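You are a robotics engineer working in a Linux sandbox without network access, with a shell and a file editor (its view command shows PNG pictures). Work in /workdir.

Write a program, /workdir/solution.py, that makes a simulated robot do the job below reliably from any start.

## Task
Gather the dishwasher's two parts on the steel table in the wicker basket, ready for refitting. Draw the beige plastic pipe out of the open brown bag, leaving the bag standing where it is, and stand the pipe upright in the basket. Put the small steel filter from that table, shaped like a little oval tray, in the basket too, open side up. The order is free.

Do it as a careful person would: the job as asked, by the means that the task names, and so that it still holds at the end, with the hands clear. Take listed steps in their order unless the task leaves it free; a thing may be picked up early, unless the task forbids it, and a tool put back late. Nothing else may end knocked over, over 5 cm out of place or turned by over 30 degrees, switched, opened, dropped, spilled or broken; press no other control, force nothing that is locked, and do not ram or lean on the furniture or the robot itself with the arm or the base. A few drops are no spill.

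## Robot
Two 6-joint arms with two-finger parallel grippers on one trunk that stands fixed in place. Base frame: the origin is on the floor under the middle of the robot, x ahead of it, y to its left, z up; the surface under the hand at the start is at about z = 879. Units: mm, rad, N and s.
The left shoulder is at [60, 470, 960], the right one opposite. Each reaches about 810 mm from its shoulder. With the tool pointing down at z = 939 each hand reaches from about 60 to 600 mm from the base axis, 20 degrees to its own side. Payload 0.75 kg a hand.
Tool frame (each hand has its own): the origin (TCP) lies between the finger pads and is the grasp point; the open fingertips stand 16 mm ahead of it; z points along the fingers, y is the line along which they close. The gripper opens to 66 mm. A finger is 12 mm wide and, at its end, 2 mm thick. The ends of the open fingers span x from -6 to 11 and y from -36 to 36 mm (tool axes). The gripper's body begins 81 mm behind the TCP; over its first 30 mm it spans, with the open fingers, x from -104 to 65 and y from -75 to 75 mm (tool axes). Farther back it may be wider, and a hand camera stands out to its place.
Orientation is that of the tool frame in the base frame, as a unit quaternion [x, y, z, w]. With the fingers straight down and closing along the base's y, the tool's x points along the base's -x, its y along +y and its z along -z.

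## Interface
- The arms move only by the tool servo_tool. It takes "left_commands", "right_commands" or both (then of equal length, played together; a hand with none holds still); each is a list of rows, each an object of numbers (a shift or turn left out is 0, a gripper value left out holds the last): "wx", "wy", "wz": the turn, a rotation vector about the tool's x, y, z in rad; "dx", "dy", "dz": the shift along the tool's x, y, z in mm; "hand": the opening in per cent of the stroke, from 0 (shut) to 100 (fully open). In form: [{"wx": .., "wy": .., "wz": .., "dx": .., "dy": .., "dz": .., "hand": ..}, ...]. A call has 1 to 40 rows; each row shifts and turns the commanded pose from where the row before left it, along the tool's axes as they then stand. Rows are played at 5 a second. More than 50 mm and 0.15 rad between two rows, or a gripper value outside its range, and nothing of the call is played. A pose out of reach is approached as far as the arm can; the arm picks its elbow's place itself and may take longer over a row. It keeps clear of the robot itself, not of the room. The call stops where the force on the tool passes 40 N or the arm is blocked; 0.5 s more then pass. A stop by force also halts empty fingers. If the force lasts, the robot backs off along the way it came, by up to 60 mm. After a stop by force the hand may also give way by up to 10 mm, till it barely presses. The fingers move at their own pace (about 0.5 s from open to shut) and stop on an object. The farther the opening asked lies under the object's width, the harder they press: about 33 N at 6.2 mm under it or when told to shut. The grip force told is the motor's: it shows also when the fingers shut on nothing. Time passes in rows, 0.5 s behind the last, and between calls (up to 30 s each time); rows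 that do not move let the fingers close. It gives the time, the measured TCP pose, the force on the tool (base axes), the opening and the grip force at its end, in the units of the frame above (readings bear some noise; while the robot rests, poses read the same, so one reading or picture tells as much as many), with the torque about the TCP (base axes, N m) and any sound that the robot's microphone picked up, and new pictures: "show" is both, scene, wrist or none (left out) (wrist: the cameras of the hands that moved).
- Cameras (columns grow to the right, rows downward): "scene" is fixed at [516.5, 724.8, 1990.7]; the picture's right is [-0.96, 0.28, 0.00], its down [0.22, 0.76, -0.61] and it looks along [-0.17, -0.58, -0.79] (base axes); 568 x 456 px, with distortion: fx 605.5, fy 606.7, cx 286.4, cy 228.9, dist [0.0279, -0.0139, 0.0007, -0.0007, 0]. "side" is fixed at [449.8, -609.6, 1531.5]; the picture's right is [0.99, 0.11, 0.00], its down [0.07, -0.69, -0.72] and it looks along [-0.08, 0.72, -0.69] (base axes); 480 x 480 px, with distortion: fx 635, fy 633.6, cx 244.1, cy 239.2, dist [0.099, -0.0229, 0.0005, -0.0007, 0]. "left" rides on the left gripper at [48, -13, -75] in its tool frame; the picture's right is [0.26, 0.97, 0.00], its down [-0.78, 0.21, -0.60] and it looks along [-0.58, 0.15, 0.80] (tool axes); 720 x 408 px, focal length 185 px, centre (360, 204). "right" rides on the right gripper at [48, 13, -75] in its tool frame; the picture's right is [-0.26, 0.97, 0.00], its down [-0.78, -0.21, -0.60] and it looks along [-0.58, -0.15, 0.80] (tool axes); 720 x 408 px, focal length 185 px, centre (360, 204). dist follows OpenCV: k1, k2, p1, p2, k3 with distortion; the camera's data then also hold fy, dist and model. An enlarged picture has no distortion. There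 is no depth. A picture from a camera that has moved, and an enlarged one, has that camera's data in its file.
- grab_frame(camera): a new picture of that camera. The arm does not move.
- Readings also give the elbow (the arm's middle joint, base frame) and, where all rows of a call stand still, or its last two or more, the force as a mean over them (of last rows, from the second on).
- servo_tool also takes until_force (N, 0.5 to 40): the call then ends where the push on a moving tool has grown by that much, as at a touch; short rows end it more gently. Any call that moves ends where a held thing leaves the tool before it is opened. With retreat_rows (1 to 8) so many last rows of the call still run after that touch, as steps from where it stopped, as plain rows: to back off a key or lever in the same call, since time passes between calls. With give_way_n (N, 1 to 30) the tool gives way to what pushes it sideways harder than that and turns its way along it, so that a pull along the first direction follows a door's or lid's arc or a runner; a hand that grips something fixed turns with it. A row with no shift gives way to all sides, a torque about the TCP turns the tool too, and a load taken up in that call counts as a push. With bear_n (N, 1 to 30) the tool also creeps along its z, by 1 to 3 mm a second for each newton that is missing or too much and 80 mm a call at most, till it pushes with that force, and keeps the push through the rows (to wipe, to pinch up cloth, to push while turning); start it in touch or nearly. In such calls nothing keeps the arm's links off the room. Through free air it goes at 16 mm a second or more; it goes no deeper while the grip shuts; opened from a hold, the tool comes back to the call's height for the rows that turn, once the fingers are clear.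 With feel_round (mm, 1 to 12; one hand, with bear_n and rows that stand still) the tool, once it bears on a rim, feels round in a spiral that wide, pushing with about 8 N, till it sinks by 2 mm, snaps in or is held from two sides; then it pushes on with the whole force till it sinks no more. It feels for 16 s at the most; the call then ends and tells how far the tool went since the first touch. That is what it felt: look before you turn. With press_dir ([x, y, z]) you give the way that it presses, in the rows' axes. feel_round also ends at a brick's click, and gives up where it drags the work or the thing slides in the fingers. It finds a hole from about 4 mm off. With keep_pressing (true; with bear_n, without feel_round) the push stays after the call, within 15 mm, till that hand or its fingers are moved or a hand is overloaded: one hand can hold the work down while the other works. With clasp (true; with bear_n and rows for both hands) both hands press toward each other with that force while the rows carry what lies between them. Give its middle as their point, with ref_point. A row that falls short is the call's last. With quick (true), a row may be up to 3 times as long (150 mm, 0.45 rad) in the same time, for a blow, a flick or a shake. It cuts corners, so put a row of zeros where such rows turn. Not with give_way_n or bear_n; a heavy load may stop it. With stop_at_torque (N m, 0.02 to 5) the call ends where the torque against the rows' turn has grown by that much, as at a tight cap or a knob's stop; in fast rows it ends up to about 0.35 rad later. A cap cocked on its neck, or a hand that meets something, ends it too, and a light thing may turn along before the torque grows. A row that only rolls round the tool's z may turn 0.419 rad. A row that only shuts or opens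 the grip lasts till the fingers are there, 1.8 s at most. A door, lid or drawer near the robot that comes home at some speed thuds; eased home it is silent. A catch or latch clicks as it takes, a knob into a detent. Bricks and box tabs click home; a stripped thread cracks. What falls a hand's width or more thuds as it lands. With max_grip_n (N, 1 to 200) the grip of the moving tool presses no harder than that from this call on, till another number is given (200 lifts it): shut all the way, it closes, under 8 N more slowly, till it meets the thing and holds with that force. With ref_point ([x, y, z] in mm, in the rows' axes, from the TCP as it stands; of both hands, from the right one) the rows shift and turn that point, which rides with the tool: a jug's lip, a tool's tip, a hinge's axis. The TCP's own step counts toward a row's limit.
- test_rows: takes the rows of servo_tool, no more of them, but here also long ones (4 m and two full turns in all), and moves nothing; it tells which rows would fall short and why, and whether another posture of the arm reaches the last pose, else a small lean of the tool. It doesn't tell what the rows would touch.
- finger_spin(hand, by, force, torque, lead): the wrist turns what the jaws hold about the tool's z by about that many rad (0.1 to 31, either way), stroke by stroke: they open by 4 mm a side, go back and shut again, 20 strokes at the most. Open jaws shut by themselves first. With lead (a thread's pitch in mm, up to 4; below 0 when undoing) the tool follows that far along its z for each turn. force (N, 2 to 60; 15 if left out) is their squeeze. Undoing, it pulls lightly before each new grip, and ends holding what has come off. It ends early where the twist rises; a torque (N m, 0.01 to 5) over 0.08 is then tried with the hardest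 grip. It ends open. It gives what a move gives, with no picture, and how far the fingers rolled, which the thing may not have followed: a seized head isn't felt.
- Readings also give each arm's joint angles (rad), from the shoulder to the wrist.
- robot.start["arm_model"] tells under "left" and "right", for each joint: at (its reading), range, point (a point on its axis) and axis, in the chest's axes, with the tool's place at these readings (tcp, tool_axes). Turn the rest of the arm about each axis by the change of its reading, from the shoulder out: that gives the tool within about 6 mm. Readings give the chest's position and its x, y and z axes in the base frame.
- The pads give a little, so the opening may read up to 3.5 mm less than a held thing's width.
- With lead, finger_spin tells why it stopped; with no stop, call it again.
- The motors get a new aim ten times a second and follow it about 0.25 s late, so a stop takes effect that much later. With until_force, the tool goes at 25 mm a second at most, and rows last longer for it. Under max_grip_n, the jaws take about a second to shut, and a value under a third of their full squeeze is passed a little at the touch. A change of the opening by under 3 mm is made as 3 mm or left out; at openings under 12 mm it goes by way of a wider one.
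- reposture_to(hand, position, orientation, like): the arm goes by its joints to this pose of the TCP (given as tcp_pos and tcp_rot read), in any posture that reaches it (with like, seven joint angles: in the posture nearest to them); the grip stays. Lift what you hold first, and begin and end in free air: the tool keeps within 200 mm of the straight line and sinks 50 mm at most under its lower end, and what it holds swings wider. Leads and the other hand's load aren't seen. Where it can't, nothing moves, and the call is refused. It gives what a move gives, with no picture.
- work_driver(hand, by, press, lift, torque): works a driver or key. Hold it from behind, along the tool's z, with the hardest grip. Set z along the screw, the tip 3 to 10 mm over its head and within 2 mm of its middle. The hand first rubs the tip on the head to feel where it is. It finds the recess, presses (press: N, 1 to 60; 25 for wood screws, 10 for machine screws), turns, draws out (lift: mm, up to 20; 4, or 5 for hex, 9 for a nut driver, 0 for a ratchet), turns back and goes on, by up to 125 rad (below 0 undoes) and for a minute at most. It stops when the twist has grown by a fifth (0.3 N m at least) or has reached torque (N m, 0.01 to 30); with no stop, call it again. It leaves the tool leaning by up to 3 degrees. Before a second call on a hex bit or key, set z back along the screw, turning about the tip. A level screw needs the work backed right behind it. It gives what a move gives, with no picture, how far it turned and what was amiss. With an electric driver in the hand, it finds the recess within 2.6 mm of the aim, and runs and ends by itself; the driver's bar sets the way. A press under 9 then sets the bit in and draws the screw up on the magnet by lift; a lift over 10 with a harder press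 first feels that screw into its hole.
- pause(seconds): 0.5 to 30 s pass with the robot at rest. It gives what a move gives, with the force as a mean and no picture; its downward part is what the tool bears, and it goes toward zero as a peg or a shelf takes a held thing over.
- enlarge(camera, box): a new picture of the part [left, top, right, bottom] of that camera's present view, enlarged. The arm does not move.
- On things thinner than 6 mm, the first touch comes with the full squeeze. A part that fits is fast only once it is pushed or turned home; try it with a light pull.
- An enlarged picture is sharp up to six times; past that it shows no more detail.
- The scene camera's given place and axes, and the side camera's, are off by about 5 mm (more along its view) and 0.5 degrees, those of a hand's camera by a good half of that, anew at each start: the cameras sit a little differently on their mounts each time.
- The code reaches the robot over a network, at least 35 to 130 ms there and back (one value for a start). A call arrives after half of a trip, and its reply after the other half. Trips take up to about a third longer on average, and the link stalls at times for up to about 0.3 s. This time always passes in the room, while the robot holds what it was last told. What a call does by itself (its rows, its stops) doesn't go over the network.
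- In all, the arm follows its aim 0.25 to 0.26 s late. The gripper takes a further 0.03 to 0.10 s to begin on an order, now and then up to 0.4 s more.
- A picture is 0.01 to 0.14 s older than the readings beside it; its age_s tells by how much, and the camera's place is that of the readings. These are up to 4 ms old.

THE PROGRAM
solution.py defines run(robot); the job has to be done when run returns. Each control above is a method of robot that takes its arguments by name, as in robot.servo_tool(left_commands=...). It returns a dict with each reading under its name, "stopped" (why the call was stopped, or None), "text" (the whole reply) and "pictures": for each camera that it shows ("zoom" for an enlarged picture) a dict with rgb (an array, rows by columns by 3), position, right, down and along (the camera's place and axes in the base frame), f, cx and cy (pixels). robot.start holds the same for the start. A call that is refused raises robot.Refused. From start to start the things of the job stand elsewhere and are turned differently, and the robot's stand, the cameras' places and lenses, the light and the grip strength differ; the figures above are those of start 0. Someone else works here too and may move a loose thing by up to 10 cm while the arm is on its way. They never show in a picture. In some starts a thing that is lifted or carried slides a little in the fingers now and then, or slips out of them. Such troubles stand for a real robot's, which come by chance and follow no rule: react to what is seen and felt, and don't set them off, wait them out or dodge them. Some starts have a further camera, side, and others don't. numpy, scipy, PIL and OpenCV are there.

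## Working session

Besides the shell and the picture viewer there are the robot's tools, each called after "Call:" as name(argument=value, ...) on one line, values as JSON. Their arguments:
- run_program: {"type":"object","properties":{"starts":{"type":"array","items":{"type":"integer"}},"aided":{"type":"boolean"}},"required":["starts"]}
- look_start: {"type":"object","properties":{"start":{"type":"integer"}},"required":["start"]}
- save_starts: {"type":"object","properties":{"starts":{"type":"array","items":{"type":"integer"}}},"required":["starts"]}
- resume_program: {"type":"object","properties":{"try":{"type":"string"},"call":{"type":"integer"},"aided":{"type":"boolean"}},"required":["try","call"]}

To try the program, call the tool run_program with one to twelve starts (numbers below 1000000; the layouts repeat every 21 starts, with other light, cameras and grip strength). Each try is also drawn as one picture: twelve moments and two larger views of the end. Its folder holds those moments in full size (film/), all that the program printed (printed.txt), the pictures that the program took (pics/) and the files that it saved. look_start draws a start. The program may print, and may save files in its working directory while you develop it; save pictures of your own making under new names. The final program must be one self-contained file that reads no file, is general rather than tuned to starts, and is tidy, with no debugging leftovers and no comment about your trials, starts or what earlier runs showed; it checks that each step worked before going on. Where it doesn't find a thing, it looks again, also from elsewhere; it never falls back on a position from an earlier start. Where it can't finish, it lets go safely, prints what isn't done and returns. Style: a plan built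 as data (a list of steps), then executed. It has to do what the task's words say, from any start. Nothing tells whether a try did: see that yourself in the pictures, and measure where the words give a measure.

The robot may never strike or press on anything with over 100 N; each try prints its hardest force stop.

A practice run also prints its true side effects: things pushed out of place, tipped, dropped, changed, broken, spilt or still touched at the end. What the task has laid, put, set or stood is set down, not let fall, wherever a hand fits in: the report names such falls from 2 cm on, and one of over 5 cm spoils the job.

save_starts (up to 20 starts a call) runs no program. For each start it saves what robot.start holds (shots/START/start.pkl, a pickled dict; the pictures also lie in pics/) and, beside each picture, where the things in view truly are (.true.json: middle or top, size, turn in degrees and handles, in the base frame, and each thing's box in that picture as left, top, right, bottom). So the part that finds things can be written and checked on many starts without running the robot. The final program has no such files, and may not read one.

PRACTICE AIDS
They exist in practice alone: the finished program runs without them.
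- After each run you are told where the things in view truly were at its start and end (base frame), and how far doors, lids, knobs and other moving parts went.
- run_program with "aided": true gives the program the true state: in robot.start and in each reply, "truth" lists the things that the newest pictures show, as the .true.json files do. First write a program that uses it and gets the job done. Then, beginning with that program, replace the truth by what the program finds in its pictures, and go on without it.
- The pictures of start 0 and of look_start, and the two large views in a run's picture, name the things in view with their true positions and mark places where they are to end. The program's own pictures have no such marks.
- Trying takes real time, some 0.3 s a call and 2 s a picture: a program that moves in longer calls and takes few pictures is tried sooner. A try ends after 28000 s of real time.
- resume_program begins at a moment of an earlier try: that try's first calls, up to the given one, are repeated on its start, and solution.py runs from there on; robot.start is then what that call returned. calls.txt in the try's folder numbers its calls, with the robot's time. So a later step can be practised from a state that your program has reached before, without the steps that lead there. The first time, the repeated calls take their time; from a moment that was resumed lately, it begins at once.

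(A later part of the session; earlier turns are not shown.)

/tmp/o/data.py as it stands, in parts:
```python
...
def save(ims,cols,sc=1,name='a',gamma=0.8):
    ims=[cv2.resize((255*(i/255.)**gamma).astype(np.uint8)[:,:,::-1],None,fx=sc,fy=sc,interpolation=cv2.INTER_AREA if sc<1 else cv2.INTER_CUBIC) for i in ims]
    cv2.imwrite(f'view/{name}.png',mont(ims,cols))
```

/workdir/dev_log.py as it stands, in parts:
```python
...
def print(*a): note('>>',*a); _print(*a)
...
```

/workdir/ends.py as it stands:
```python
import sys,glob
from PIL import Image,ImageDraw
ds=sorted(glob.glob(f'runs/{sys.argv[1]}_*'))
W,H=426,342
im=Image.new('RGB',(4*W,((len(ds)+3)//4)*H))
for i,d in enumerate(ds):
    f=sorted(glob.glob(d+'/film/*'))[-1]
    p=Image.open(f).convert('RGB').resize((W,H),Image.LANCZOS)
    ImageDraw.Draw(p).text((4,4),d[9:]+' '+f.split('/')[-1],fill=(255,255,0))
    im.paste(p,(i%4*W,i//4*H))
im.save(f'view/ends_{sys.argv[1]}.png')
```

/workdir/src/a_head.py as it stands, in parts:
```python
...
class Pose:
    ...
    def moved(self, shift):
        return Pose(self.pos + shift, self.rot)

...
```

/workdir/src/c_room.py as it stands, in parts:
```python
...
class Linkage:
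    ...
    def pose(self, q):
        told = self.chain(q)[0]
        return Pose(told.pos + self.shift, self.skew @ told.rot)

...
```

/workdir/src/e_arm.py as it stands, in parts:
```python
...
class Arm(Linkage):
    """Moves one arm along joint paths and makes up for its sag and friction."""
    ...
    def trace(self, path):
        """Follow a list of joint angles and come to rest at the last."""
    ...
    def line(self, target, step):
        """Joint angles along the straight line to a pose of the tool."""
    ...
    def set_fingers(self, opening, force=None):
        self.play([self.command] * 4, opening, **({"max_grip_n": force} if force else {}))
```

Call:
run_program(starts=[945011,945012,945013,945014,945015,945016,945017,945018,945019,945020])

```text
start 945011: the program ran to its end; ended at 149 s after 81 calls; force stops 1, the hardest at 40 N; side effects: none; picture: runs/040_start945011/film.png
truly, at the start (base frame, mm): dishwasher overflow pipe middle [483.0, -150.0, 968.0], turned 180.0 degrees; bread basket middle [468.0, 2.0, 911.0], turned 12.0 degrees; dishwasher filter middle [521.0, 197.0, 895.0], turned -171.0 degrees; bag of sugar middle [483.0, -150.0, 948.0], turned 180.0 degrees; long steel pan middle [550.0, 368.0, 929.0], turned 180.0 degrees
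truly, at the end (base frame, mm): dishwasher overflow pipe middle [416.0, -29.0, 969.0], turned 179.0 degrees; bread basket middle [468.0, 2.0, 911.0], turned 12.0 degrees; dishwasher filter middle [507.0, 6.0, 899.0], turned 139.0 degrees; fork middle [500.0, 638.0, 884.0], turned 180.0 degrees; soup spoon middle [500.0, 588.0, 884.0], turned 180.0 degrees; fork middle [500.0, 538.0, 884.0], turned 180.0 degrees; soup spoon middle [500.0, 488.0, 884.0], turned 180.0 degrees; hood washer start button middle [321.0, -854.0, 740.0], slid to -0.0 (shut 0.0, open 5.0); wash rack middle [625.0, -614.0, 921.0], turned -90.0 degrees
truly, parts that move: spoon drawer slides from 0 (shut) to 384 (open) mm: 0 at the start, 0 to 0 on the way, 0 at the end; hood washer start button slides from 0 (shut) to 5 (open) mm: -0 at the start, -0 to -0 on the way, -0 at the end; ramekin drawer slides from 0 (shut) to 384 (open) mm: 0 at the start, 0 to 0 on the way, 0 at the end
Done: the filter lies in the basket, open side up
Done: the pipe stands upright in the basket

start 945012: the program ran to its end; ended at 145 s after 82 calls; force stops 0; side effects: none; picture: runs/040_start945012/film.png
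truly, at the start (base frame, mm): dishwasher overflow pipe middle [482.0, -50.0, 968.0], turned 180.0 degrees; bread basket middle [539.0, 110.0, 911.0], turned -13.0 degrees; dishwasher filter middle [328.0, 300.0, 895.0], turned -32.0 degrees; wash rack middle [575.0, -514.0, 921.0], turned -90.0 degrees; hood washer spray arm middle [575.0, -514.0, 808.0], turned to 0.0 degrees (shut 0.0, open 360.0); hood washer power switch middle [261.0, -364.0, 728.0], turned to -0.0 degrees (shut 0.0, open 50.0); bag of sugar middle [482.0, -50.0, 948.0], turned 180.0 degrees; hood washer overflow pipe middle [341.0, -264.0, 720.0], turned -180.0 degrees; long steel pan middle [500.0, 468.0, 929.0], turned -180.0 degrees; hood washer start button middle [271.0, -754.0, 740.0], slid to -0.0 (shut 0.0, open 5.0); spoon drawer middle [460.0, 98.0, 758.0], slid to 0.0 (shut 0.0, open 384.0)
truly, at the end (base frame, mm): dishwasher overflow pipe middle [484.0, 105.0, 969.0], turned -162.0 degrees; bread basket middle [539.0, 110.0, 911.0], turned -13.0 degrees; dishwasher filter middle [578.0, 96.0, 899.0], turned -73.0 degrees; wash rack middle [575.0, -514.0, 921.0], turned -90.0 degrees; hood washer spray arm middle [575.0, -514.0, 808.0], turned to 0.0 degrees (shut 0.0, open 360.0); long steel pan middle [500.0, 468.0, 929.0], turned -180.0 degrees; ramekin drawer middle [460.0, 538.0, 758.0], slid to 0.0 (shut 0.0, open 384.0); hood washer start button middle [271.0, -754.0, 740.0], slid to -0.0 (shut 0.0, open 5.0); hood washer power switch middle [261.0, -364.0, 728.0], turned to -0.0 degrees (shut 0.0, open 50.0)
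truly, parts that move: hood washer spray arm turns from 0 (shut) to 360 (open) degrees: 0 at the start, 0 to 0 on the way, 0 at the end; hood washer power switch turns from 0 (shut) to 50 (open) degrees: -0 at the start, -0 to -0 on the way, -0 at the end; hood washer start button slides from 0 (shut) to 5 (open) mm: -0 at the start, -0 to -0 on the way, -0 at the end; spoon drawer slides from 0 (shut) to 384 (open) mm: 0 at the start, 0 to 0 on the way, 0 at the end; ramekin drawer slides from 0 (shut) to 384 (open) mm: 0 at the start, 0 to 0 on the way, 0 at the end
Done: the filter lies in the basket, open side up
Done: the pipe stands upright in the basket

start 945013: the program ran to its end; ended at 145 s after 81 calls; force stops 0; side effects: none; picture: runs/040_start945013/film.png
truly, at the start (base frame, mm): dishwasher overflow pipe middle [520.0, -144.0, 968.0], turned 180.0 degrees; bread basket middle [520.0, 16.0, 911.0], turned 180.0 degrees; dishwasher filter middle [513.0, 162.0, 895.0], turned -20.0 degrees; wash rack middle [575.0, -564.0, 921.0], turned -90.0 degrees; hood washer spray arm middle [575.0, -564.0, 808.0], turned to 0.0 degrees (shut 0.0, open 360.0); bag of sugar middle [520.0, -144.0, 948.0], turned 180.0 degrees; spoon drawer middle [460.0, 48.0, 758.0], slid to 0.0 (shut 0.0, open 384.0); long steel pan middle [500.0, 418.0, 929.0], turned 180.0 degrees
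truly, at the end (base frame, mm): dishwasher overflow pipe middle [455.0, 43.0, 969.0], turned -167.0 degrees; bread basket middle [520.0, 16.0, 911.0], turned 180.0 degrees; dishwasher filter middle [542.0, -5.0, 899.0], turned -1.0 degrees; fork middle [450.0, 688.0, 884.0], turned 180.0 degrees; soup spoon middle [450.0, 638.0, 884.0], turned 180.0 degrees; fork middle [450.0, 588.0, 884.0], turned 180.0 degrees; wash rack middle [575.0, -564.0, 921.0], turned -90.0 degrees; soup spoon middle [450.0, 538.0, 884.0], turned 180.0 degrees; hood washer spray arm middle [575.0, -564.0, 808.0], turned to 0.0 degrees (shut 0.0, open 360.0); long steel pan middle [500.0, 418.0, 929.0], turned 180.0 degrees; hood washer power switch middle [261.0, -414.0, 728.0], turned to -0.0 degrees (shut 0.0, open 50.0); ramekin drawer middle [460.0, 488.0, 758.0], slid to 0.0 (shut 0.0, open 384.0)
truly, parts that move: hood washer spray arm turns from 0 (shut) to 360 (open) degrees: 0 at the start, 0 to 0 on the way, 0 at the end; spoon drawer slides from 0 (shut) to 384 (open) mm: 0 at the start, 0 to 0 on the way, 0 at the end; ramekin drawer slides from 0 (shut) to 384 (open) mm: 0 at the start, 0 to 0 on the way, 0 at the end; hood washer power switch turns from 0 (shut) to 50 (open) degrees: -0 at the start, -0 to -0 on the way, -0 at the end
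Done: the filter lies in the basket, open side up
Done: the pipe stands upright in the basket

start 945014: the program ran to its end; ended at 174 s after 100 calls; force stops 1, the hardest at 40 N; side effects: none; picture: runs/040_start945014/film.png
truly, at the start (base frame, mm): dishwasher overflow pipe middle [565.0, -200.0, 968.0], turned 180.0 degrees; bread basket middle [565.0, -40.0, 911.0], turned -180.0 degrees; dishwasher filter middle [553.0, 151.0, 895.0], turned 141.0 degrees; wash rack middle [575.0, -664.0, 921.0], turned -90.0 degrees; long steel pan middle [500.0, 318.0, 929.0], turned -180.0 degrees; hood washer spray arm middle [575.0, -664.0, 808.0], turned to 0.0 degrees (shut 0.0, open 360.0); soup spoon middle [450.0, 438.0, 884.0], turned -180.0 degrees
truly, at the end (base frame, mm): dishwasher overflow pipe middle [500.0, -63.0, 969.0], turned -144.0 degrees; bread basket middle [565.0, -40.0, 911.0], turned -180.0 degrees; dishwasher filter middle [581.0, -39.0, 899.0], turned 127.0 degrees; wash rack middle [575.0, -664.0, 921.0], turned -90.0 degrees; hood washer spray arm middle [575.0, -664.0, 808.0], turned to 0.0 degrees (shut 0.0, open 360.0); soup spoon middle [450.0, 438.0, 884.0], turned -180.0 degrees; hood washer power switch middle [261.0, -514.0, 728.0], turned to -0.0 degrees (shut 0.0, open 50.0); hood washer overflow pipe middle [341.0, -414.0, 720.0], turned -180.0 degrees; bag of sugar middle [565.0, -200.0, 948.0], turned 180.0 degrees
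truly, parts that move: hood washer spray arm turns from 0 (shut) to 360 (open) degrees: 0 at the start, 0 to 0 on the way, 0 at the end; hood washer power switch turns from 0 (shut) to 50 (open) degrees: -0 at the start, -0 to -0 on the way, -0 at the end; ramekin drawer slides from 0 (shut) to 384 (open) mm: 0 at the start, 0 to 0 on the way, 0 at the end; spoon drawer slides from 0 (shut) to 384 (open) mm: 0 at the start, 0 to 0 on the way, 0 at the end
reach for the filter: the filter is not where it was
Done: the filter lies in the basket, open side up
Done: the pipe stands upright in the basket

start 945015: the program ran to its end; ended at 162 s after 90 calls; force stops 0; side effects: none; picture: runs/040_start945015/film.png
truly, at the start (base frame, mm): dishwasher overflow pipe middle [570.0, -120.0, 968.0], turned 180.0 degrees; bread basket middle [551.0, 61.0, 911.0], turned 6.0 degrees; dishwasher filter middle [617.0, 260.0, 895.0], turned -59.0 degrees; hood washer start button middle [321.0, -754.0, 740.0], slid to -0.0 (shut 0.0, open 5.0); spoon drawer middle [510.0, 98.0, 758.0], slid to 0.0 (shut 0.0, open 384.0); long steel pan middle [550.0, 468.0, 929.0], turned 180.0 degrees; bag of sugar middle [570.0, -120.0, 948.0], turned 180.0 degrees
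truly, at the end (base frame, mm): dishwasher overflow pipe middle [601.0, 28.0, 969.0], turned -143.0 degrees; bread basket middle [551.0, 61.0, 911.0], turned 6.0 degrees; dishwasher filter middle [516.0, 41.0, 899.0], turned 7.0 degrees; soup spoon middle [500.0, 688.0, 884.0], turned 180.0 degrees; fork middle [500.0, 738.0, 884.0], turned 180.0 degrees; fork middle [500.0, 638.0, 884.0], turned 180.0 degrees; soup spoon middle [500.0, 588.0, 884.0], turned 180.0 degrees; wash rack middle [625.0, -514.0, 921.0], turned -90.0 degrees; hood washer spray arm middle [625.0, -514.0, 808.0], turned to 0.0 degrees (shut 0.0, open 360.0); long steel pan middle [550.0, 468.0, 929.0], turned 180.0 degrees; hood washer start button middle [321.0, -754.0, 740.0], slid to -0.0 (shut 0.0, open 5.0); hood washer power switch middle [311.0, -364.0, 728.0], turned to -0.0 degrees (shut 0.0, open 50.0); ramekin drawer middle [510.0, 538.0, 758.0], slid to 0.0 (shut 0.0, open 384.0)
truly, parts that move: hood washer start button slides from 0 (shut) to 5 (open) mm: -0 at the start, -0 to -0 on the way, -0 at the end; spoon drawer slides from 0 (shut) to 384 (open) mm: 0 at the start, 0 to 0 on the way, 0 at the end; ramekin drawer slides from 0 (shut) to 384 (open) mm: 0 at the start, 0 to 0 on the way, 0 at the end; hood washer spray arm turns from 0 (shut) to 360 (open) degrees: 0 at the start, 0 to 0 on the way, 0 at the end; hood washer power switch turns from 0 (shut) to 50 (open) degrees: -0 at the start, -0 to -0 on the way, -0 at the end
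reach for the filter: the filter is not where it was
Done: the filter lies in the basket, open side up
Done: the pipe stands upright in the basket

start 945016: the program ran to its end; ended at 258 s after 163 calls; force stops 0; side effects: dw filter tipped; dw filter was dropped, not set down; dishwasher filter was let fall 10 cm into its place; picture: runs/040_start945016/film.png
truly, at the start (base frame, mm): dishwasher overflow pipe middle [473.0, -100.0, 968.0], turned 180.0 degrees; bread basket middle [480.0, 54.0, 911.0], turned 166.0 degrees; dishwasher filter middle [500.0, 256.0, 895.0], turned 25.0 degrees; bag of sugar middle [473.0, -100.0, 948.0], turned 180.0 degrees; long steel pan middle [500.0, 418.0, 929.0], turned 180.0 degrees; spoon drawer middle [460.0, 48.0, 758.0], slid to 0.0 (shut 0.0, open 384.0)
truly, at the end (base frame, mm): dishwasher overflow pipe middle [432.0, 56.0, 969.0], turned -155.0 degrees; bread basket middle [480.0, 54.0, 911.0], turned 167.0 degrees; dishwasher filter middle [470.0, 92.0, 914.0], turned -32.0 degrees; fork middle [450.0, 688.0, 884.0], turned 180.0 degrees; soup spoon middle [450.0, 638.0, 884.0], turned 180.0 degrees; fork middle [450.0, 588.0, 884.0], turned 180.0 degrees; wash rack middle [575.0, -564.0, 921.0], turned -90.0 degrees; soup spoon middle [450.0, 538.0, 884.0], turned 180.0 degrees; hood washer spray arm middle [575.0, -564.0, 808.0], turned to 0.0 degrees (shut 0.0, open 360.0); long steel pan middle [500.0, 418.0, 929.0], turned 180.0 degrees; hood washer power switch middle [261.0, -414.0, 728.0], turned to -0.0 degrees (shut 0.0, open 50.0); ramekin drawer middle [460.0, 488.0, 758.0], slid to 0.0 (shut 0.0, open 384.0); hood washer start button middle [271.0, -804.0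, 740.0], slid to -0.0 (shut 0.0, open 5.0)
truly, parts that move: spoon drawer slides from 0 (shut) to 384 (open) mm: 0 at the start, 0 to 0 on the way, 0 at the end; ramekin drawer slides from 0 (shut) to 384 (open) mm: 0 at the start, 0 to 0 on the way, 0 at the end; hood washer power switch turns from 0 (shut) to 50 (open) degrees: -0 at the start, -0 to -0 on the way, -0 at the end; hood washer spray arm turns from 0 (shut) to 360 (open) degrees: 0 at the start, 0 to 0 on the way, 0 at the end; hood washer start button slides from 0 (shut) to 5 (open) mm: -0 at the start, -0 to -0 on the way, -0 at the end
carry the filter over the basket: the load slipped out of the left hand
look: the filter is not to be seen
look: the filter is not to be seen
look: the filter is not to be seen
look: the filter is not to be seen
look: the filter is not to be seen
look: the filter is not to be seen
look: the filter is not to be seen
look: the filter is not to be seen
look: the filter is not to be seen
last look: the filter is not to be seen
NOT DONE: the filter lies in the basket, open side up
Done: the pipe stands upright in the basket

start 945017: the program ran to its end; ended at 167 s after 96 calls; force stops 2, the hardest at 40 N; side effects: none; picture: runs/040_start945017/film.png
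truly, at the start (base frame, mm): dishwasher overflow pipe middle [507.0, -100.0, 968.0], turned 180.0 degrees; bread basket middle [579.0, 73.0, 911.0], turned -2.0 degrees; dishwasher filter middle [370.0, 220.0, 895.0], turned 123.0 degrees; wash rack middle [625.0, -564.0, 921.0], turned -90.0 degrees; long steel pan middle [550.0, 418.0, 929.0], turned 180.0 degrees; bag of sugar middle [507.0, -100.0, 948.0], turned 180.0 degrees; hood washer spray arm middle [625.0, -564.0, 808.0], turned to 0.0 degrees (shut 0.0, open 360.0); hood washer start button middle [321.0, -804.0, 740.0], slid to -0.0 (shut 0.0, open 5.0)
truly, at the end (base frame, mm): dishwasher overflow pipe middle [509.0, 41.0, 969.0], turned -149.0 degrees; bread basket middle [579.0, 73.0, 911.0], turned -2.0 degrees; dishwasher filter middle [589.0, 64.0, 899.0], turned 125.0 degrees; soup spoon middle [500.0, 638.0, 884.0], turned 180.0 degrees; fork middle [500.0, 588.0, 884.0], turned 180.0 degrees; wash rack middle [625.0, -564.0, 921.0], turned -90.0 degrees; soup spoon middle [500.0, 538.0, 884.0], turned 180.0 degrees; hood washer spray arm middle [625.0, -564.0, 808.0], turned to 0.0 degrees (shut 0.0, open 360.0); hood washer power switch middle [311.0, -414.0, 728.0], turned to -0.0 degrees (shut 0.0, open 50.0); hood washer start button middle [321.0, -804.0, 740.0], slid to -0.0 (shut 0.0, open 5.0); long steel pan middle [550.0, 418.0, 929.0], turned 180.0 degrees; hood washer overflow pipe middle [391.0, -314.0, 720.0], turned 180.0 degrees
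truly, parts that move: hood washer spray arm turns from 0 (shut) to 360 (open) degrees: 0 at the start, 0 to 0 on the way, 0 at the end; hood washer start button slides from 0 (shut) to 5 (open) mm: -0 at the start, -0 to -0 on the way, -0 at the end; spoon drawer slides from 0 (shut) to 384 (open) mm: 0 at the start, 0 to 0 on the way, 0 at the end; hood washer power switch turns from 0 (shut) to 50 (open) degrees: -0 at the start, -0 to -0 on the way, -0 at the end; ramekin drawer slides from 0 (shut) to 384 (open) mm: 0 at the start, 0 to 0 on the way, 0 at the end
reach for the filter: the filter is not where it was
Done: the filter lies in the basket, open side up
Done: the pipe stands upright in the basket

start 945018: the program ran to its end; ended at 159 s after 85 calls; force stops 0; side effects: none; picture: runs/040_start945018/film.png
truly, at the start (base frame, mm): dishwasher overflow pipe middle [441.0, -100.0, 968.0], turned 180.0 degrees; bread basket middle [476.0, 64.0, 911.0], turned -176.0 degrees; dishwasher filter middle [485.0, 232.0, 895.0], turned 46.0 degrees; bag of sugar middle [441.0, -100.0, 948.0], turned 180.0 degrees; long steel pan middle [500.0, 418.0, 929.0], turned -180.0 degrees; spoon drawer middle [460.0, 48.0, 758.0], slid to 0.0 (shut 0.0, open 384.0)
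truly, at the end (base frame, mm): dishwasher overflow pipe middle [522.0, 91.0, 969.0], turned -162.0 degrees; bread basket middle [476.0, 64.0, 911.0], turned -176.0 degrees; dishwasher filter middle [438.0, 67.0, 899.0], turned -82.0 degrees; soup spoon middle [450.0, 638.0, 884.0], turned -180.0 degrees; wash rack middle [575.0, -564.0, 921.0], turned -90.0 degrees; fork middle [450.0, 588.0, 884.0], turned 180.0 degrees; soup spoon middle [450.0, 538.0, 884.0], turned -180.0 degrees; hood washer spray arm middle [575.0, -564.0, 808.0], turned to 0.0 degrees (shut 0.0, open 360.0); long steel pan middle [500.0, 418.0, 929.0], turned -180.0 degrees; hood washer power switch middle [261.0, -414.0, 728.0], turned to -0.0 degrees (shut 0.0, open 50.0); hood washer start button middle [271.0, -804.0, 740.0], slid to -0.0 (shut 0.0, open 5.0)
truly, parts that move: spoon drawer slides from 0 (shut) to 384 (open) mm: 0 at the start, 0 to 0 on the way, 0 at the end; ramekin drawer slides from 0 (shut) to 384 (open) mm: 0 at the start, 0 to 0 on the way, 0 at the end; hood washer power switch turns from 0 (shut) to 50 (open) degrees: -0 at the start, -0 to -0 on the way, -0 at the end; hood washer spray arm turns from 0 (shut) to 360 (open) degrees: 0 at the start, 0 to 0 on the way, 0 at the end; hood washer start button slides from 0 (shut) to 5 (open) mm: -0 at the start, -0 to -0 on the way, -0 at the end
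Done: the filter lies in the basket, open side up
Done: the pipe stands upright in the basket

start 945019: the program ran to its end; ended at 137 s after 78 calls; force stops 0; side effects: none; picture: runs/040_start945019/film.png
truly, at the start (base frame, mm): dishwasher overflow pipe middle [520.0, -116.0, 968.0], turned 180.0 degrees; bread basket middle [509.0, 46.0, 911.0], turned -166.0 degrees; dishwasher filter middle [408.0, 258.0, 895.0], turned -76.0 degrees; wash rack middle [575.0, -514.0, 921.0], turned -90.0 degrees; long steel pan middle [500.0, 468.0, 929.0], turned -180.0 degrees; hood washer spray arm middle [575.0, -514.0, 808.0], turned to 0.0 degrees (shut 0.0, open 360.0); hood washer start button middle [271.0, -754.0, 740.0], slid to -0.0 (shut 0.0, open 5.0); spoon drawer middle [460.0, 98.0, 758.0], slid to 0.0 (shut 0.0, open 384.0); bag of sugar middle [520.0, -116.0, 948.0], turned 180.0 degrees
truly, at the end (base frame, mm): dishwasher overflow pipe middle [458.0, 16.0, 969.0], turned -168.0 degrees; bread basket middle [509.0, 46.0, 911.0], turned -165.0 degrees; dishwasher filter middle [546.0, 48.0, 899.0], turned -39.0 degrees; fork middle [450.0, 638.0, 884.0], turned 180.0 degrees; soup spoon middle [450.0, 588.0, 884.0], turned -180.0 degrees; wash rack middle [575.0, -514.0, 921.0], turned -90.0 degrees; hood washer spray arm middle [575.0, -514.0, 808.0], turned to 0.0 degrees (shut 0.0, open 360.0); long steel pan middle [500.0, 468.0, 929.0], turned -180.0 degrees; ramekin drawer middle [460.0, 538.0, 758.0], slid to 0.0 (shut 0.0, open 384.0); hood washer start button middle [271.0, -754.0, 740.0], slid to -0.0 (shut 0.0, open 5.0); hood washer power switch middle [261.0, -364.0, 728.0], turned to -0.0 degrees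 (shut 0.0, open 50.0)
truly, parts that move: hood washer spray arm turns from 0 (shut) to 360 (open) degrees: 0 at the start, 0 to 0 on the way, 0 at the end; hood washer start button slides from 0 (shut) to 5 (open) mm: -0 at the start, -0 to -0 on the way, -0 at the end; spoon drawer slides from 0 (shut) to 384 (open) mm: 0 at the start, 0 to 0 on the way, 0 at the end; ramekin drawer slides from 0 (shut) to 384 (open) mm: 0 at the start, 0 to 0 on the way, 0 at the end; hood washer power switch turns from 0 (shut) to 50 (open) degrees: -0 at the start, -0 to -0 on the way, -0 at the end
Done: the filter lies in the basket, open side up
Done: the pipe stands upright in the basket

start 945020: the program ran to its end; ended at 144 s after 81 calls; force stops 2, the hardest at 40 N; side effects: none; picture: runs/040_start945020/film.png
truly, at the start (base frame, mm): dishwasher overflow pipe middle [508.0, -100.0, 968.0], turned 180.0 degrees; bread basket middle [532.0, 40.0, 911.0], turned 4.0 degrees; dishwasher filter middle [410.0, 250.0, 895.0], turned -89.0 degrees; bag of sugar middle [508.0, -100.0, 948.0], turned 180.0 degrees; hood washer start button middle [321.0, -804.0, 740.0], slid to -0.0 (shut 0.0, open 5.0)
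truly, at the end (base frame, mm): dishwasher overflow pipe middle [469.0, 62.0, 969.0], turned -141.0 degrees; bread basket middle [532.0, 40.0, 911.0], turned 4.0 degrees; dishwasher filter middle [567.0, 42.0, 899.0], turned -141.0 degrees; fork middle [500.0, 688.0, 884.0], turned 180.0 degrees; soup spoon middle [500.0, 638.0, 884.0], turned -180.0 degrees; fork middle [500.0, 588.0, 884.0], turned 180.0 degrees; wash rack middle [625.0, -564.0, 921.0], turned -90.0 degrees; soup spoon middle [500.0, 538.0, 884.0], turned -180.0 degrees; hood washer spray arm middle [625.0, -564.0, 808.0], turned to 0.0 degrees (shut 0.0, open 360.0); hood washer power switch middle [311.0, -414.0, 728.0], turned to -0.0 degrees (shut 0.0, open 50.0); long steel pan middle [550.0, 418.0, 929.0], turned -180.0 degrees; hood washer start button middle [321.0, -804.0, 740.0], slid to -0.0 (shut 0.0, open 5.0)
truly, parts that move: hood washer start button slides from 0 (shut) to 5 (open) mm: -0 at the start, -0 to -0 on the way, -0 at the end; hood washer power switch turns from 0 (shut) to 50 (open) degrees: -0 at the start, -0 to -0 on the way, -0 at the end; hood washer spray arm turns from 0 (shut) to 360 (open) degrees: 0 at the start, 0 to 0 on the way, 0 at the end; spoon drawer slides from 0 (shut) to 384 (open) mm: 0 at the start, 0 to 0 on the way, 0 at the end; ramekin drawer slides from 0 (shut) to 384 (open) mm: 0 at the start, 0 to 0 on the way, 0 at the end
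Done: the filter lies in the basket, open side up
Done: the pipe stands upright in the basket
```

```bash
cd /workdir && python3 ends.py 040; cut -c1-100 runs/040_start945016/calls.txt | sed -n 14,32p; ls runs/040_start945016/pics | grep png | head -24
```

```text
14 26.4 s servo_tool
15 26.5 s grab_frame
16 28.6 s servo_tool
17 28.7 s grab_frame
18 31.1 s servo_tool
19 33.8 s servo_tool
20 37.0 s servo_tool
21 41.1 s servo_tool
22 43.0 s reposture_to
23 45.4 s reposture_to
24 45.5 s enlarge
25 46.8 s enlarge
26 50.2 s reposture_to
27 50.4 s grab_frame
28 52.5 s reposture_to
29 52.6 s grab_frame
30 54.9 s reposture_to
31 55.0 s grab_frame
32 57.0 s reposture_to
000_left.png
000_right.png
000_scene.png
000_side.png
008_zoom.png
010_left.png
013_left.png
016_left.png
019_left.png
022_left.png
031_zoom.png
032_zoom.png
035_left.png
038_left.png
040_left.png
044_zoom.png
045_zoom.png
047_left.png
050_left.png
053_left.png
056_zoom.png
057_zoom.png
060_left.png
063_left.png
```

View /workdir/runs/040_start945016/film.png

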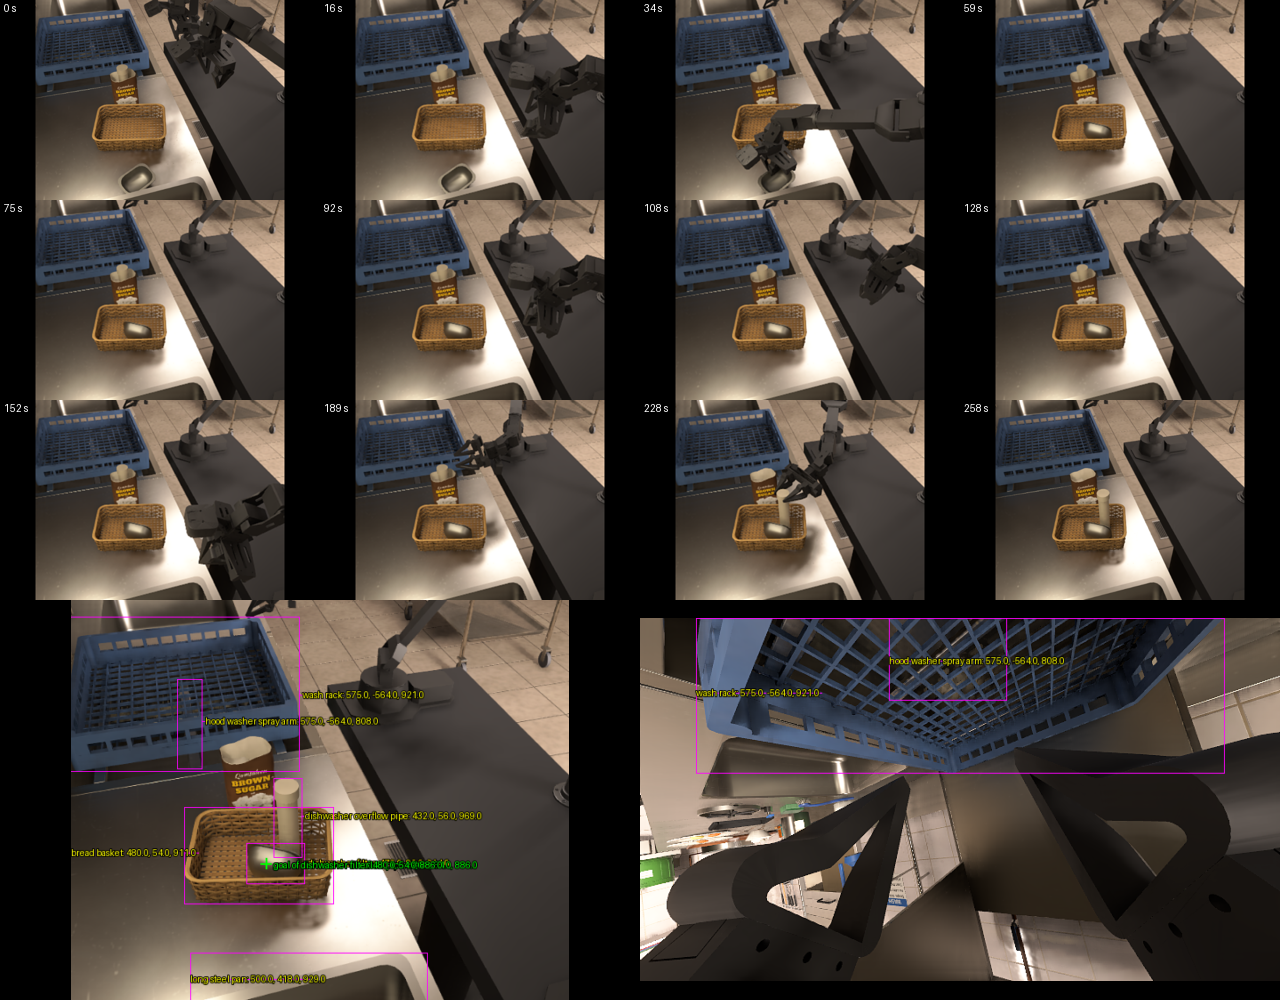

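View /workdir/view/ends_040.png

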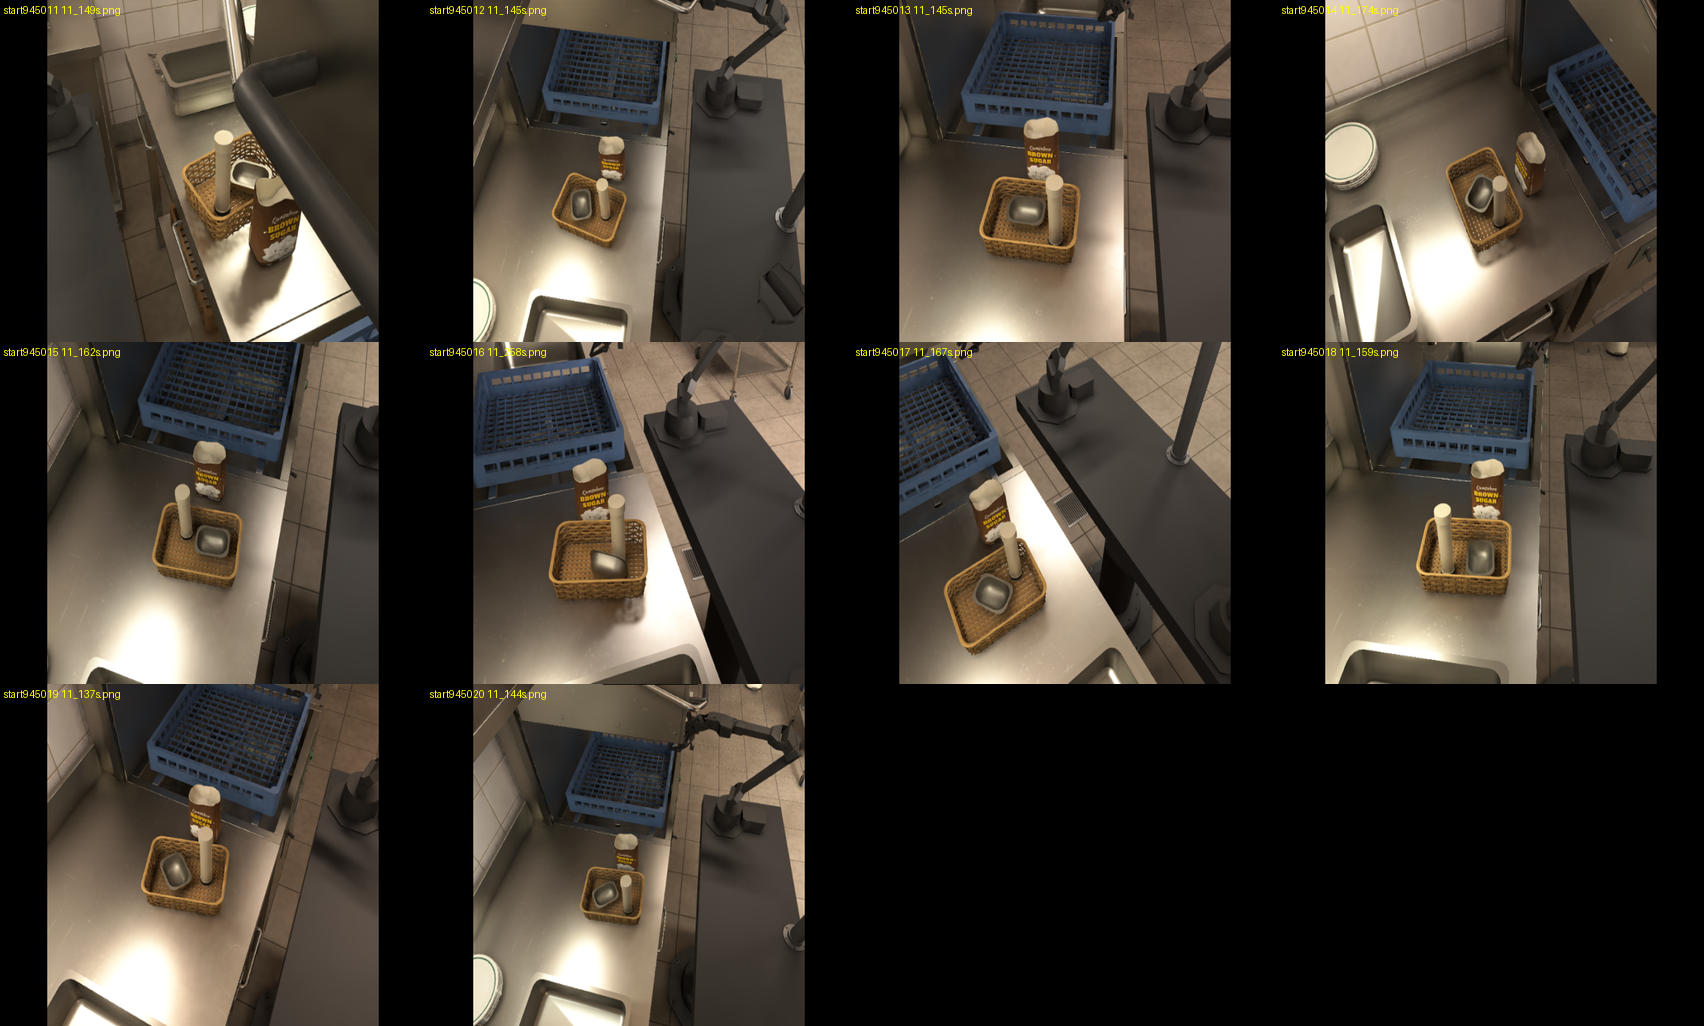

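```bash
cd /workdir && cat src/a_head.py src/b_kin.py src/c_room.py src/d_plan.py src/e_arm.py > solution.py && cat >> solution.py <<'EOF'
from PIL import Image
def run(robot):
    arm=Arm(robot,"left",dict(robot.start))
    r=arm.readings
    print("before",r["time"],r["left_tcp_pos"],r["left_width"],r["left_grasp_force"],r["left_joint angles"],r["stopped"],r["left_wrist_force"])
    pics=[robot.grab_frame(camera="left")["pictures"]["left"]["rgb"]]
    Image.fromarray(pics[0]).save("probe.png")
EOF
```

```text
(no output)
```

Call:
resume_program(try="040_start945016", call=21)

```text
start 945016: the program ran to its end; ended at 41 s after 1 calls; force stops 0; side effects: dw filter tipped; dw filter was dropped, not set down; dishwasher filter was let fall 10 cm into its place; picture: runs/041_start945016/film.png
truly, at the start (base frame, mm): dishwasher overflow pipe middle [473.0, -100.0, 968.0], turned 180.0 degrees; bread basket middle [480.0, 54.0, 911.0], turned 166.0 degrees; dishwasher filter middle [500.0, 256.0, 895.0], turned 25.0 degrees; bag of sugar middle [473.0, -100.0, 948.0], turned 180.0 degrees; long steel pan middle [500.0, 418.0, 929.0], turned 180.0 degrees; spoon drawer middle [460.0, 48.0, 758.0], slid to 0.0 (shut 0.0, open 384.0)
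truly, at the end (base frame, mm): dishwasher overflow pipe middle [473.0, -100.0, 968.0], turned 180.0 degrees; bread basket middle [480.0, 54.0, 911.0], turned 167.0 degrees; dishwasher filter middle [470.0, 92.0, 914.0], turned -32.0 degrees; bag of sugar middle [473.0, -100.0, 948.0], turned 180.0 degrees; wash rack middle [575.0, -564.0, 921.0], turned -90.0 degrees; spoon drawer middle [460.0, 48.0, 758.0], slid to 0.0 (shut 0.0, open 384.0); hood washer spray arm middle [575.0, -564.0, 808.0], turned to 0.0 degrees (shut 0.0, open 360.0); long steel pan middle [500.0, 418.0, 929.0], turned 180.0 degrees; hood washer power switch middle [261.0, -414.0, 728.0], turned to -0.0 degrees (shut 0.0, open 50.0); hood washer start button middle [271.0, -804.0, 740.0], slid to -0.0 (shut 0.0, open 5.0)
truly, parts that move: spoon drawer slides from 0 (shut) to 384 (open) mm: 0 at the start, 0 to 0 on the way, 0 at the end; ramekin drawer slides from 0 (shut) to 384 (open) mm: 0 at the start, 0 to 0 on the way, 0 at the end; hood washer power switch turns from 0 (shut) to 50 (open) degrees: -0 at the start, -0 to -0 on the way, -0 at the end; hood washer spray arm turns from 0 (shut) to 360 (open) degrees: 0 at the start, 0 to 0 on the way, 0 at the end; hood washer start button slides from 0 (shut) to 5 (open) mm: -0 at the start, -0 to -0 on the way, -0 at the end
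before 41.1 [496.0, 76.2, 1037.4] 0.7 0.0 [0.752, 0.602, 0.0, 0.801, -0.056, 1.367, -0.195] stopped in row 14 (left hand): the held thing left the tool; the commanded pose is now the measured one [4.4, -2.8, 3.3]
```

Call:
resume_program(try="040_start945016", call=20)

```text
start 945016: the program ran to its end; ended at 37 s after 1 calls; force stops 0; side effects: dw filter is still touched; picture: runs/042_start945016/film.png
truly, at the start (base frame, mm): dishwasher overflow pipe middle [473.0, -100.0, 968.0], turned 180.0 degrees; bread basket middle [480.0, 54.0, 911.0], turned 166.0 degrees; dishwasher filter middle [500.0, 256.0, 895.0], turned 25.0 degrees; bag of sugar middle [473.0, -100.0, 948.0], turned 180.0 degrees; long steel pan middle [500.0, 418.0, 929.0], turned 180.0 degrees; spoon drawer middle [460.0, 48.0, 758.0], slid to 0.0 (shut 0.0, open 384.0)
truly, at the end (base frame, mm): dishwasher overflow pipe middle [473.0, -100.0, 968.0], turned 180.0 degrees; bread basket middle [480.0, 54.0, 911.0], turned 166.0 degrees; dishwasher filter middle [503.0, 251.0, 1021.0], turned 22.0 degrees; long steel pan middle [500.0, 418.0, 929.0], turned 180.0 degrees; wash rack middle [575.0, -564.0, 921.0], turned -90.0 degrees; spoon drawer middle [460.0, 48.0, 758.0], slid to 0.0 (shut 0.0, open 384.0); bag of sugar middle [473.0, -100.0, 948.0], turned 180.0 degrees; hood washer spray arm middle [575.0, -564.0, 808.0], turned to 0.0 degrees (shut 0.0, open 360.0); soup spoon middle [450.0, 538.0, 884.0], turned 180.0 degrees; ramekin drawer middle [460.0, 488.0, 758.0], slid to 0.0 (shut 0.0, open 384.0); hood washer power switch middle [261.0, -414.0, 728.0], turned to -0.0 degrees (shut 0.0, open 50.0); dessert plate middle [875.0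, 408.0, 923.0], turned -123.0 degrees; dessert plate middle [876.0, 408.0, 914.0], turned -91.0 degrees; dessert plate middle [875.0, 408.0, 906.0], turned 176.0 degrees; dessert plate middle [875.0, 408.0, 897.0], turned -134.0 degrees; hood washer start button middle [271.0, -804.0, 740.0], slid to -0.0 (shut 0.0, open 5.0)
truly, parts that move: spoon drawer slides from 0 (shut) to 384 (open) mm: 0 at the start, 0 to 0 on the way, 0 at the end; ramekin drawer slides from 0 (shut) to 384 (open) mm: 0 at the start, 0 to 0 on the way, 0 at the end; hood washer power switch turns from 0 (shut) to 50 (open) degrees: -0 at the start, -0 to -0 on the way, -0 at the end; hood washer spray arm turns from 0 (shut) to 360 (open) degrees: 0 at the start, 0 to 0 on the way, 0 at the end; hood washer start button slides from 0 (shut) to 5 (open) mm: -0 at the start, -0 to -0 on the way, -0 at the end
before 37.0 [514.1, 217.7, 1038.4] 2.3 18.0 [0.616, 0.48, 0.0, 0.993, -0.286, 1.532, 0.876] None [-0.1, 1.4, -2.1]
```

```bash
cd /workdir && cat src/a_head.py src/b_kin.py src/c_room.py src/d_plan.py src/e_arm.py > solution.py && cat >> solution.py <<'EOF'
def run(robot):
    arm=Arm(robot,"left",dict(robot.start))
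    r=arm.readings
    end=np.array([0.803, 0.862, 0.358, 0.077, 1.777, -0.967] if r["left_tcp_pos"][0]<450 else [0.752, 0.602, 0.801, -0.056, 1.367, -0.195])
    arm.set_fingers(0.0,force=200.0)
    print("full squeeze",r["left_width"],r["left_grasp_force"])
    target=arm.pose(end).moved(np.array([0,-15.0,0]))
    try: arm.trace(arm.line(target,25))
    except Setback as e: print(e)
    print(r["time"],r["left_tcp_pos"],r["left_width"],r["left_grasp_force"],r["stopped"])
EOF
python3 - <<'EOF'
import pickle,glob
for d in sorted(glob.glob('/workdir/runs/0[23]*')):
    try: log=pickle.load(open(d+'/log.pkl','rb'))
    except Exception: continue
    for n,kw,r in log:
        s=r.get('stopped') or ''
        if 'left the tool' in s:
            h='left' if '(left' in s else 'right'
            print(d[14:],h,'w',r[h+'_width'],'f',r[h+'_grasp_force'],s[:18],'of',len(kw.get(h+'_commands',[])))
EOF
```

```text
020_start2101 left w 0.0 f 16.4 stopped in row 6 ( of 13
020_start2110 right w 0.0 f 0.0 stopped in row 8 ( of 21
022_start2110 right w 0.0 f 20.7 stopped in row 9 ( of 21
023_start3002 right w 3.4 f 0.0 stopped in row 8 ( of 21
023_start3007 right w 9.6 f 0.0 stopped in row 7 ( of 21
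024_start3013 right w 0.0 f 12.0 stopped in row 8 ( of 20
024_start3015 left w 0.0 f 2.5 stopped in row 9 ( of 13
024_start3015 left w 0.0 f 5.9 stopped in row 7 ( of 13
024_start3020 left w 0.0 f 25.6 stopped in row 7 ( of 13
024_start3021 right w 0.0 f 1.1 stopped in row 8 ( of 21
024_start3021 right w 0.0 f 4.2 stopped in row 8 ( of 21
024_start3021 right w 0.0 f 0.1 stopped in row 7 ( of 21
024_start3021 right w 0.0 f 2.2 stopped in row 9 ( of 21
031_start600019 right w 0.0 f 13.2 stopped in row 8 ( of 21
031_start600019 right w 0.0 f 10.5 stopped in row 7 ( of 21
031_start600019 right w 0.0 f 9.3 stopped in row 6 ( of 20
032_start7 right w 0.0 f 3.7 stopped in row 9 ( of 21
036_start945001 left w 0.0 f 2.8 stopped in row 10  of 13
037_start12 left w 0.0 f 25.6 stopped in row 9 ( of 13
037_start12 right w 0.0 f 0.0 stopped in row 6 ( of 20
037_start12 right w 0.0 f 0.0 stopped in row 9 ( of 20
```

Call:
resume_program(try="040_start945016", call=20)

```text
start 945016: the program ran to its end; ended at 42 s after 2 calls; force stops 0; side effects: dw filter is still touched; picture: runs/043_start945016/film.png
truly, at the start (base frame, mm): dishwasher overflow pipe middle [473.0, -100.0, 968.0], turned 180.0 degrees; bread basket middle [480.0, 54.0, 911.0], turned 166.0 degrees; dishwasher filter middle [500.0, 256.0, 895.0], turned 25.0 degrees; bag of sugar middle [473.0, -100.0, 948.0], turned 180.0 degrees; long steel pan middle [500.0, 418.0, 929.0], turned 180.0 degrees; spoon drawer middle [460.0, 48.0, 758.0], slid to 0.0 (shut 0.0, open 384.0)
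truly, at the end (base frame, mm): dishwasher overflow pipe middle [473.0, -100.0, 968.0], turned 180.0 degrees; bread basket middle [480.0, 54.0, 911.0], turned 166.0 degrees; dishwasher filter middle [522.0, 85.0, 1033.0], turned -47.0 degrees; bag of sugar middle [473.0, -100.0, 948.0], turned 180.0 degrees; wash rack middle [575.0, -564.0, 921.0], turned -90.0 degrees; spoon drawer middle [460.0, 48.0, 758.0], slid to 0.0 (shut 0.0, open 384.0); hood washer spray arm middle [575.0, -564.0, 808.0], turned to 0.0 degrees (shut 0.0, open 360.0); long steel pan middle [500.0, 418.0, 929.0], turned 180.0 degrees; hood washer power switch middle [261.0, -414.0, 728.0], turned to -0.0 degrees (shut 0.0, open 50.0); hood washer start button middle [271.0, -804.0, 740.0], slid to -0.0 (shut 0.0, open 5.0)
truly, parts that move: spoon drawer slides from 0 (shut) to 384 (open) mm: 0 at the start, 0 to 0 on the way, 0 at the end; hood washer spray arm turns from 0 (shut) to 360 (open) degrees: 0 at the start, 0 to 0 on the way, 0 at the end; ramekin drawer slides from 0 (shut) to 384 (open) mm: 0 at the start, 0 to 0 on the way, 0 at the end; hood washer power switch turns from 0 (shut) to 50 (open) degrees: -0 at the start, -0 to -0 on the way, -0 at the end; hood washer start button slides from 0 (shut) to 5 (open) mm: -0 at the start, -0 to -0 on the way, -0 at the end
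full squeeze 2.1 32.9
42.4 [496.9, 63.5, 1056.1] 2.1 33.5 None
```

Call:
resume_program(try="033_start945001", call=18)

```text
start 945001: the program ran to its end; ended at 38 s after 1 calls; force stops 0; side effects: dw filter is still touched; picture: runs/044_start945001/film.png
truly, at the start (base frame, mm): dishwasher overflow pipe middle [441.0, -150.0, 968.0], turned 180.0 degrees; bread basket middle [477.0, 26.0, 911.0], turned -2.0 degrees; dishwasher filter middle [434.0, 189.0, 895.0], turned 164.0 degrees; bag of sugar middle [441.0, -150.0, 948.0], turned 180.0 degrees; long steel pan middle [550.0, 368.0, 929.0], turned -180.0 degrees
truly, at the end (base frame, mm): dishwasher overflow pipe middle [441.0, -150.0, 968.0], turned 180.0 degrees; bread basket middle [477.0, 26.0, 911.0], turned -2.0 degrees; dishwasher filter middle [434.0, 190.0, 1021.0], turned 165.0 degrees; long steel pan middle [550.0, 368.0, 929.0], turned -180.0 degrees; wash rack middle [625.0, -614.0, 921.0], turned -90.0 degrees; spoon drawer middle [510.0, -2.0, 758.0], slid to 0.0 (shut 0.0, open 384.0); bag of sugar middle [441.0, -150.0, 948.0], turned 180.0 degrees; ramekin drawer middle [510.0, 438.0, 758.0], slid to 0.0 (shut 0.0, open 384.0); hood washer spray arm middle [625.0, -614.0, 808.0], turned to 0.0 degrees (shut 0.0, open 360.0); hood washer power switch middle [311.0, -464.0, 728.0], turned to -0.0 degrees (shut 0.0, open 50.0); soup spoon middle [500.0, 588.0, 884.0], turned -180.0 degrees
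truly, parts that move: spoon drawer slides from 0 (shut) to 384 (open) mm: 0 at the start, 0 to 0 on the way, 0 at the end; ramekin drawer slides from 0 (shut) to 384 (open) mm: 0 at the start, 0 to 0 on the way, 0 at the end; hood washer spray arm turns from 0 (shut) to 360 (open) degrees: 0 at the start, 0 to 0 on the way, 0 at the end; hood washer power switch turns from 0 (shut) to 50 (open) degrees: -0 at the start, -0 to -0 on the way, -0 at the end
full squeeze 2.2 24.9
a place is out of the left arm's reach
37.7 [389.7, 202.1, 1030.8] 2.2 24.9 None
```

```bash
cd /workdir && sed -i 's/force=200.0/force=20.0/' solution.py && tail -12 solution.py
```

```text
def run(robot):
    arm=Arm(robot,"left",dict(robot.start))
    r=arm.readings
    end=np.array([0.803, 0.862, 0.358, 0.077, 1.777, -0.967] if r["left_tcp_pos"][0]<450 else [0.752, 0.602, 0.801, -0.056, 1.367, -0.195])
    arm.set_fingers(0.0,force=20.0)
    print("full squeeze",r["left_width"],r["left_grasp_force"])
    target=arm.pose(end).moved(np.array([0,-15.0,0]))
    try: arm.trace(arm.line(target,25))
    except Setback as e: print(e)
    print(r["time"],r["left_tcp_pos"],r["left_width"],r["left_grasp_force"],r["stopped"])
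```

Call:
resume_program(try="040_start945016", call=20)

```text
start 945016: the program ran to its end; ended at 42 s after 2 calls; force stops 0; side effects: dw filter is still touched; picture: runs/045_start945016/film.png
truly, at the start (base frame, mm): dishwasher overflow pipe middle [473.0, -100.0, 968.0], turned 180.0 degrees; bread basket middle [480.0, 54.0, 911.0], turned 166.0 degrees; dishwasher filter middle [500.0, 256.0, 895.0], turned 25.0 degrees; bag of sugar middle [473.0, -100.0, 948.0], turned 180.0 degrees; long steel pan middle [500.0, 418.0, 929.0], turned 180.0 degrees; spoon drawer middle [460.0, 48.0, 758.0], slid to 0.0 (shut 0.0, open 384.0)
truly, at the end (base frame, mm): dishwasher overflow pipe middle [473.0, -100.0, 968.0], turned 180.0 degrees; bread basket middle [480.0, 54.0, 911.0], turned 166.0 degrees; dishwasher filter middle [523.0, 85.0, 1027.0], turned -47.0 degrees; bag of sugar middle [473.0, -100.0, 948.0], turned 180.0 degrees; wash rack middle [575.0, -564.0, 921.0], turned -90.0 degrees; spoon drawer middle [460.0, 48.0, 758.0], slid to 0.0 (shut 0.0, open 384.0); hood washer spray arm middle [575.0, -564.0, 808.0], turned to 0.0 degrees (shut 0.0, open 360.0); long steel pan middle [500.0, 418.0, 929.0], turned 180.0 degrees; hood washer power switch middle [261.0, -414.0, 728.0], turned to -0.0 degrees (shut 0.0, open 50.0); hood washer start button middle [271.0, -804.0, 740.0], slid to -0.0 (shut 0.0, open 5.0)
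truly, parts that move: spoon drawer slides from 0 (shut) to 384 (open) mm: 0 at the start, 0 to 0 on the way, 0 at the end; hood washer spray arm turns from 0 (shut) to 360 (open) degrees: 0 at the start, 0 to 0 on the way, 0 at the end; ramekin drawer slides from 0 (shut) to 384 (open) mm: 0 at the start, 0 to 0 on the way, 0 at the end; hood washer power switch turns from 0 (shut) to 50 (open) degrees: -0 at the start, -0 to -0 on the way, -0 at the end; hood washer start button slides from 0 (shut) to 5 (open) mm: -0 at the start, -0 to -0 on the way, -0 at the end
full squeeze 2.3 17.7
42.4 [497.6, 63.8, 1055.2] 2.3 18.1 None
```

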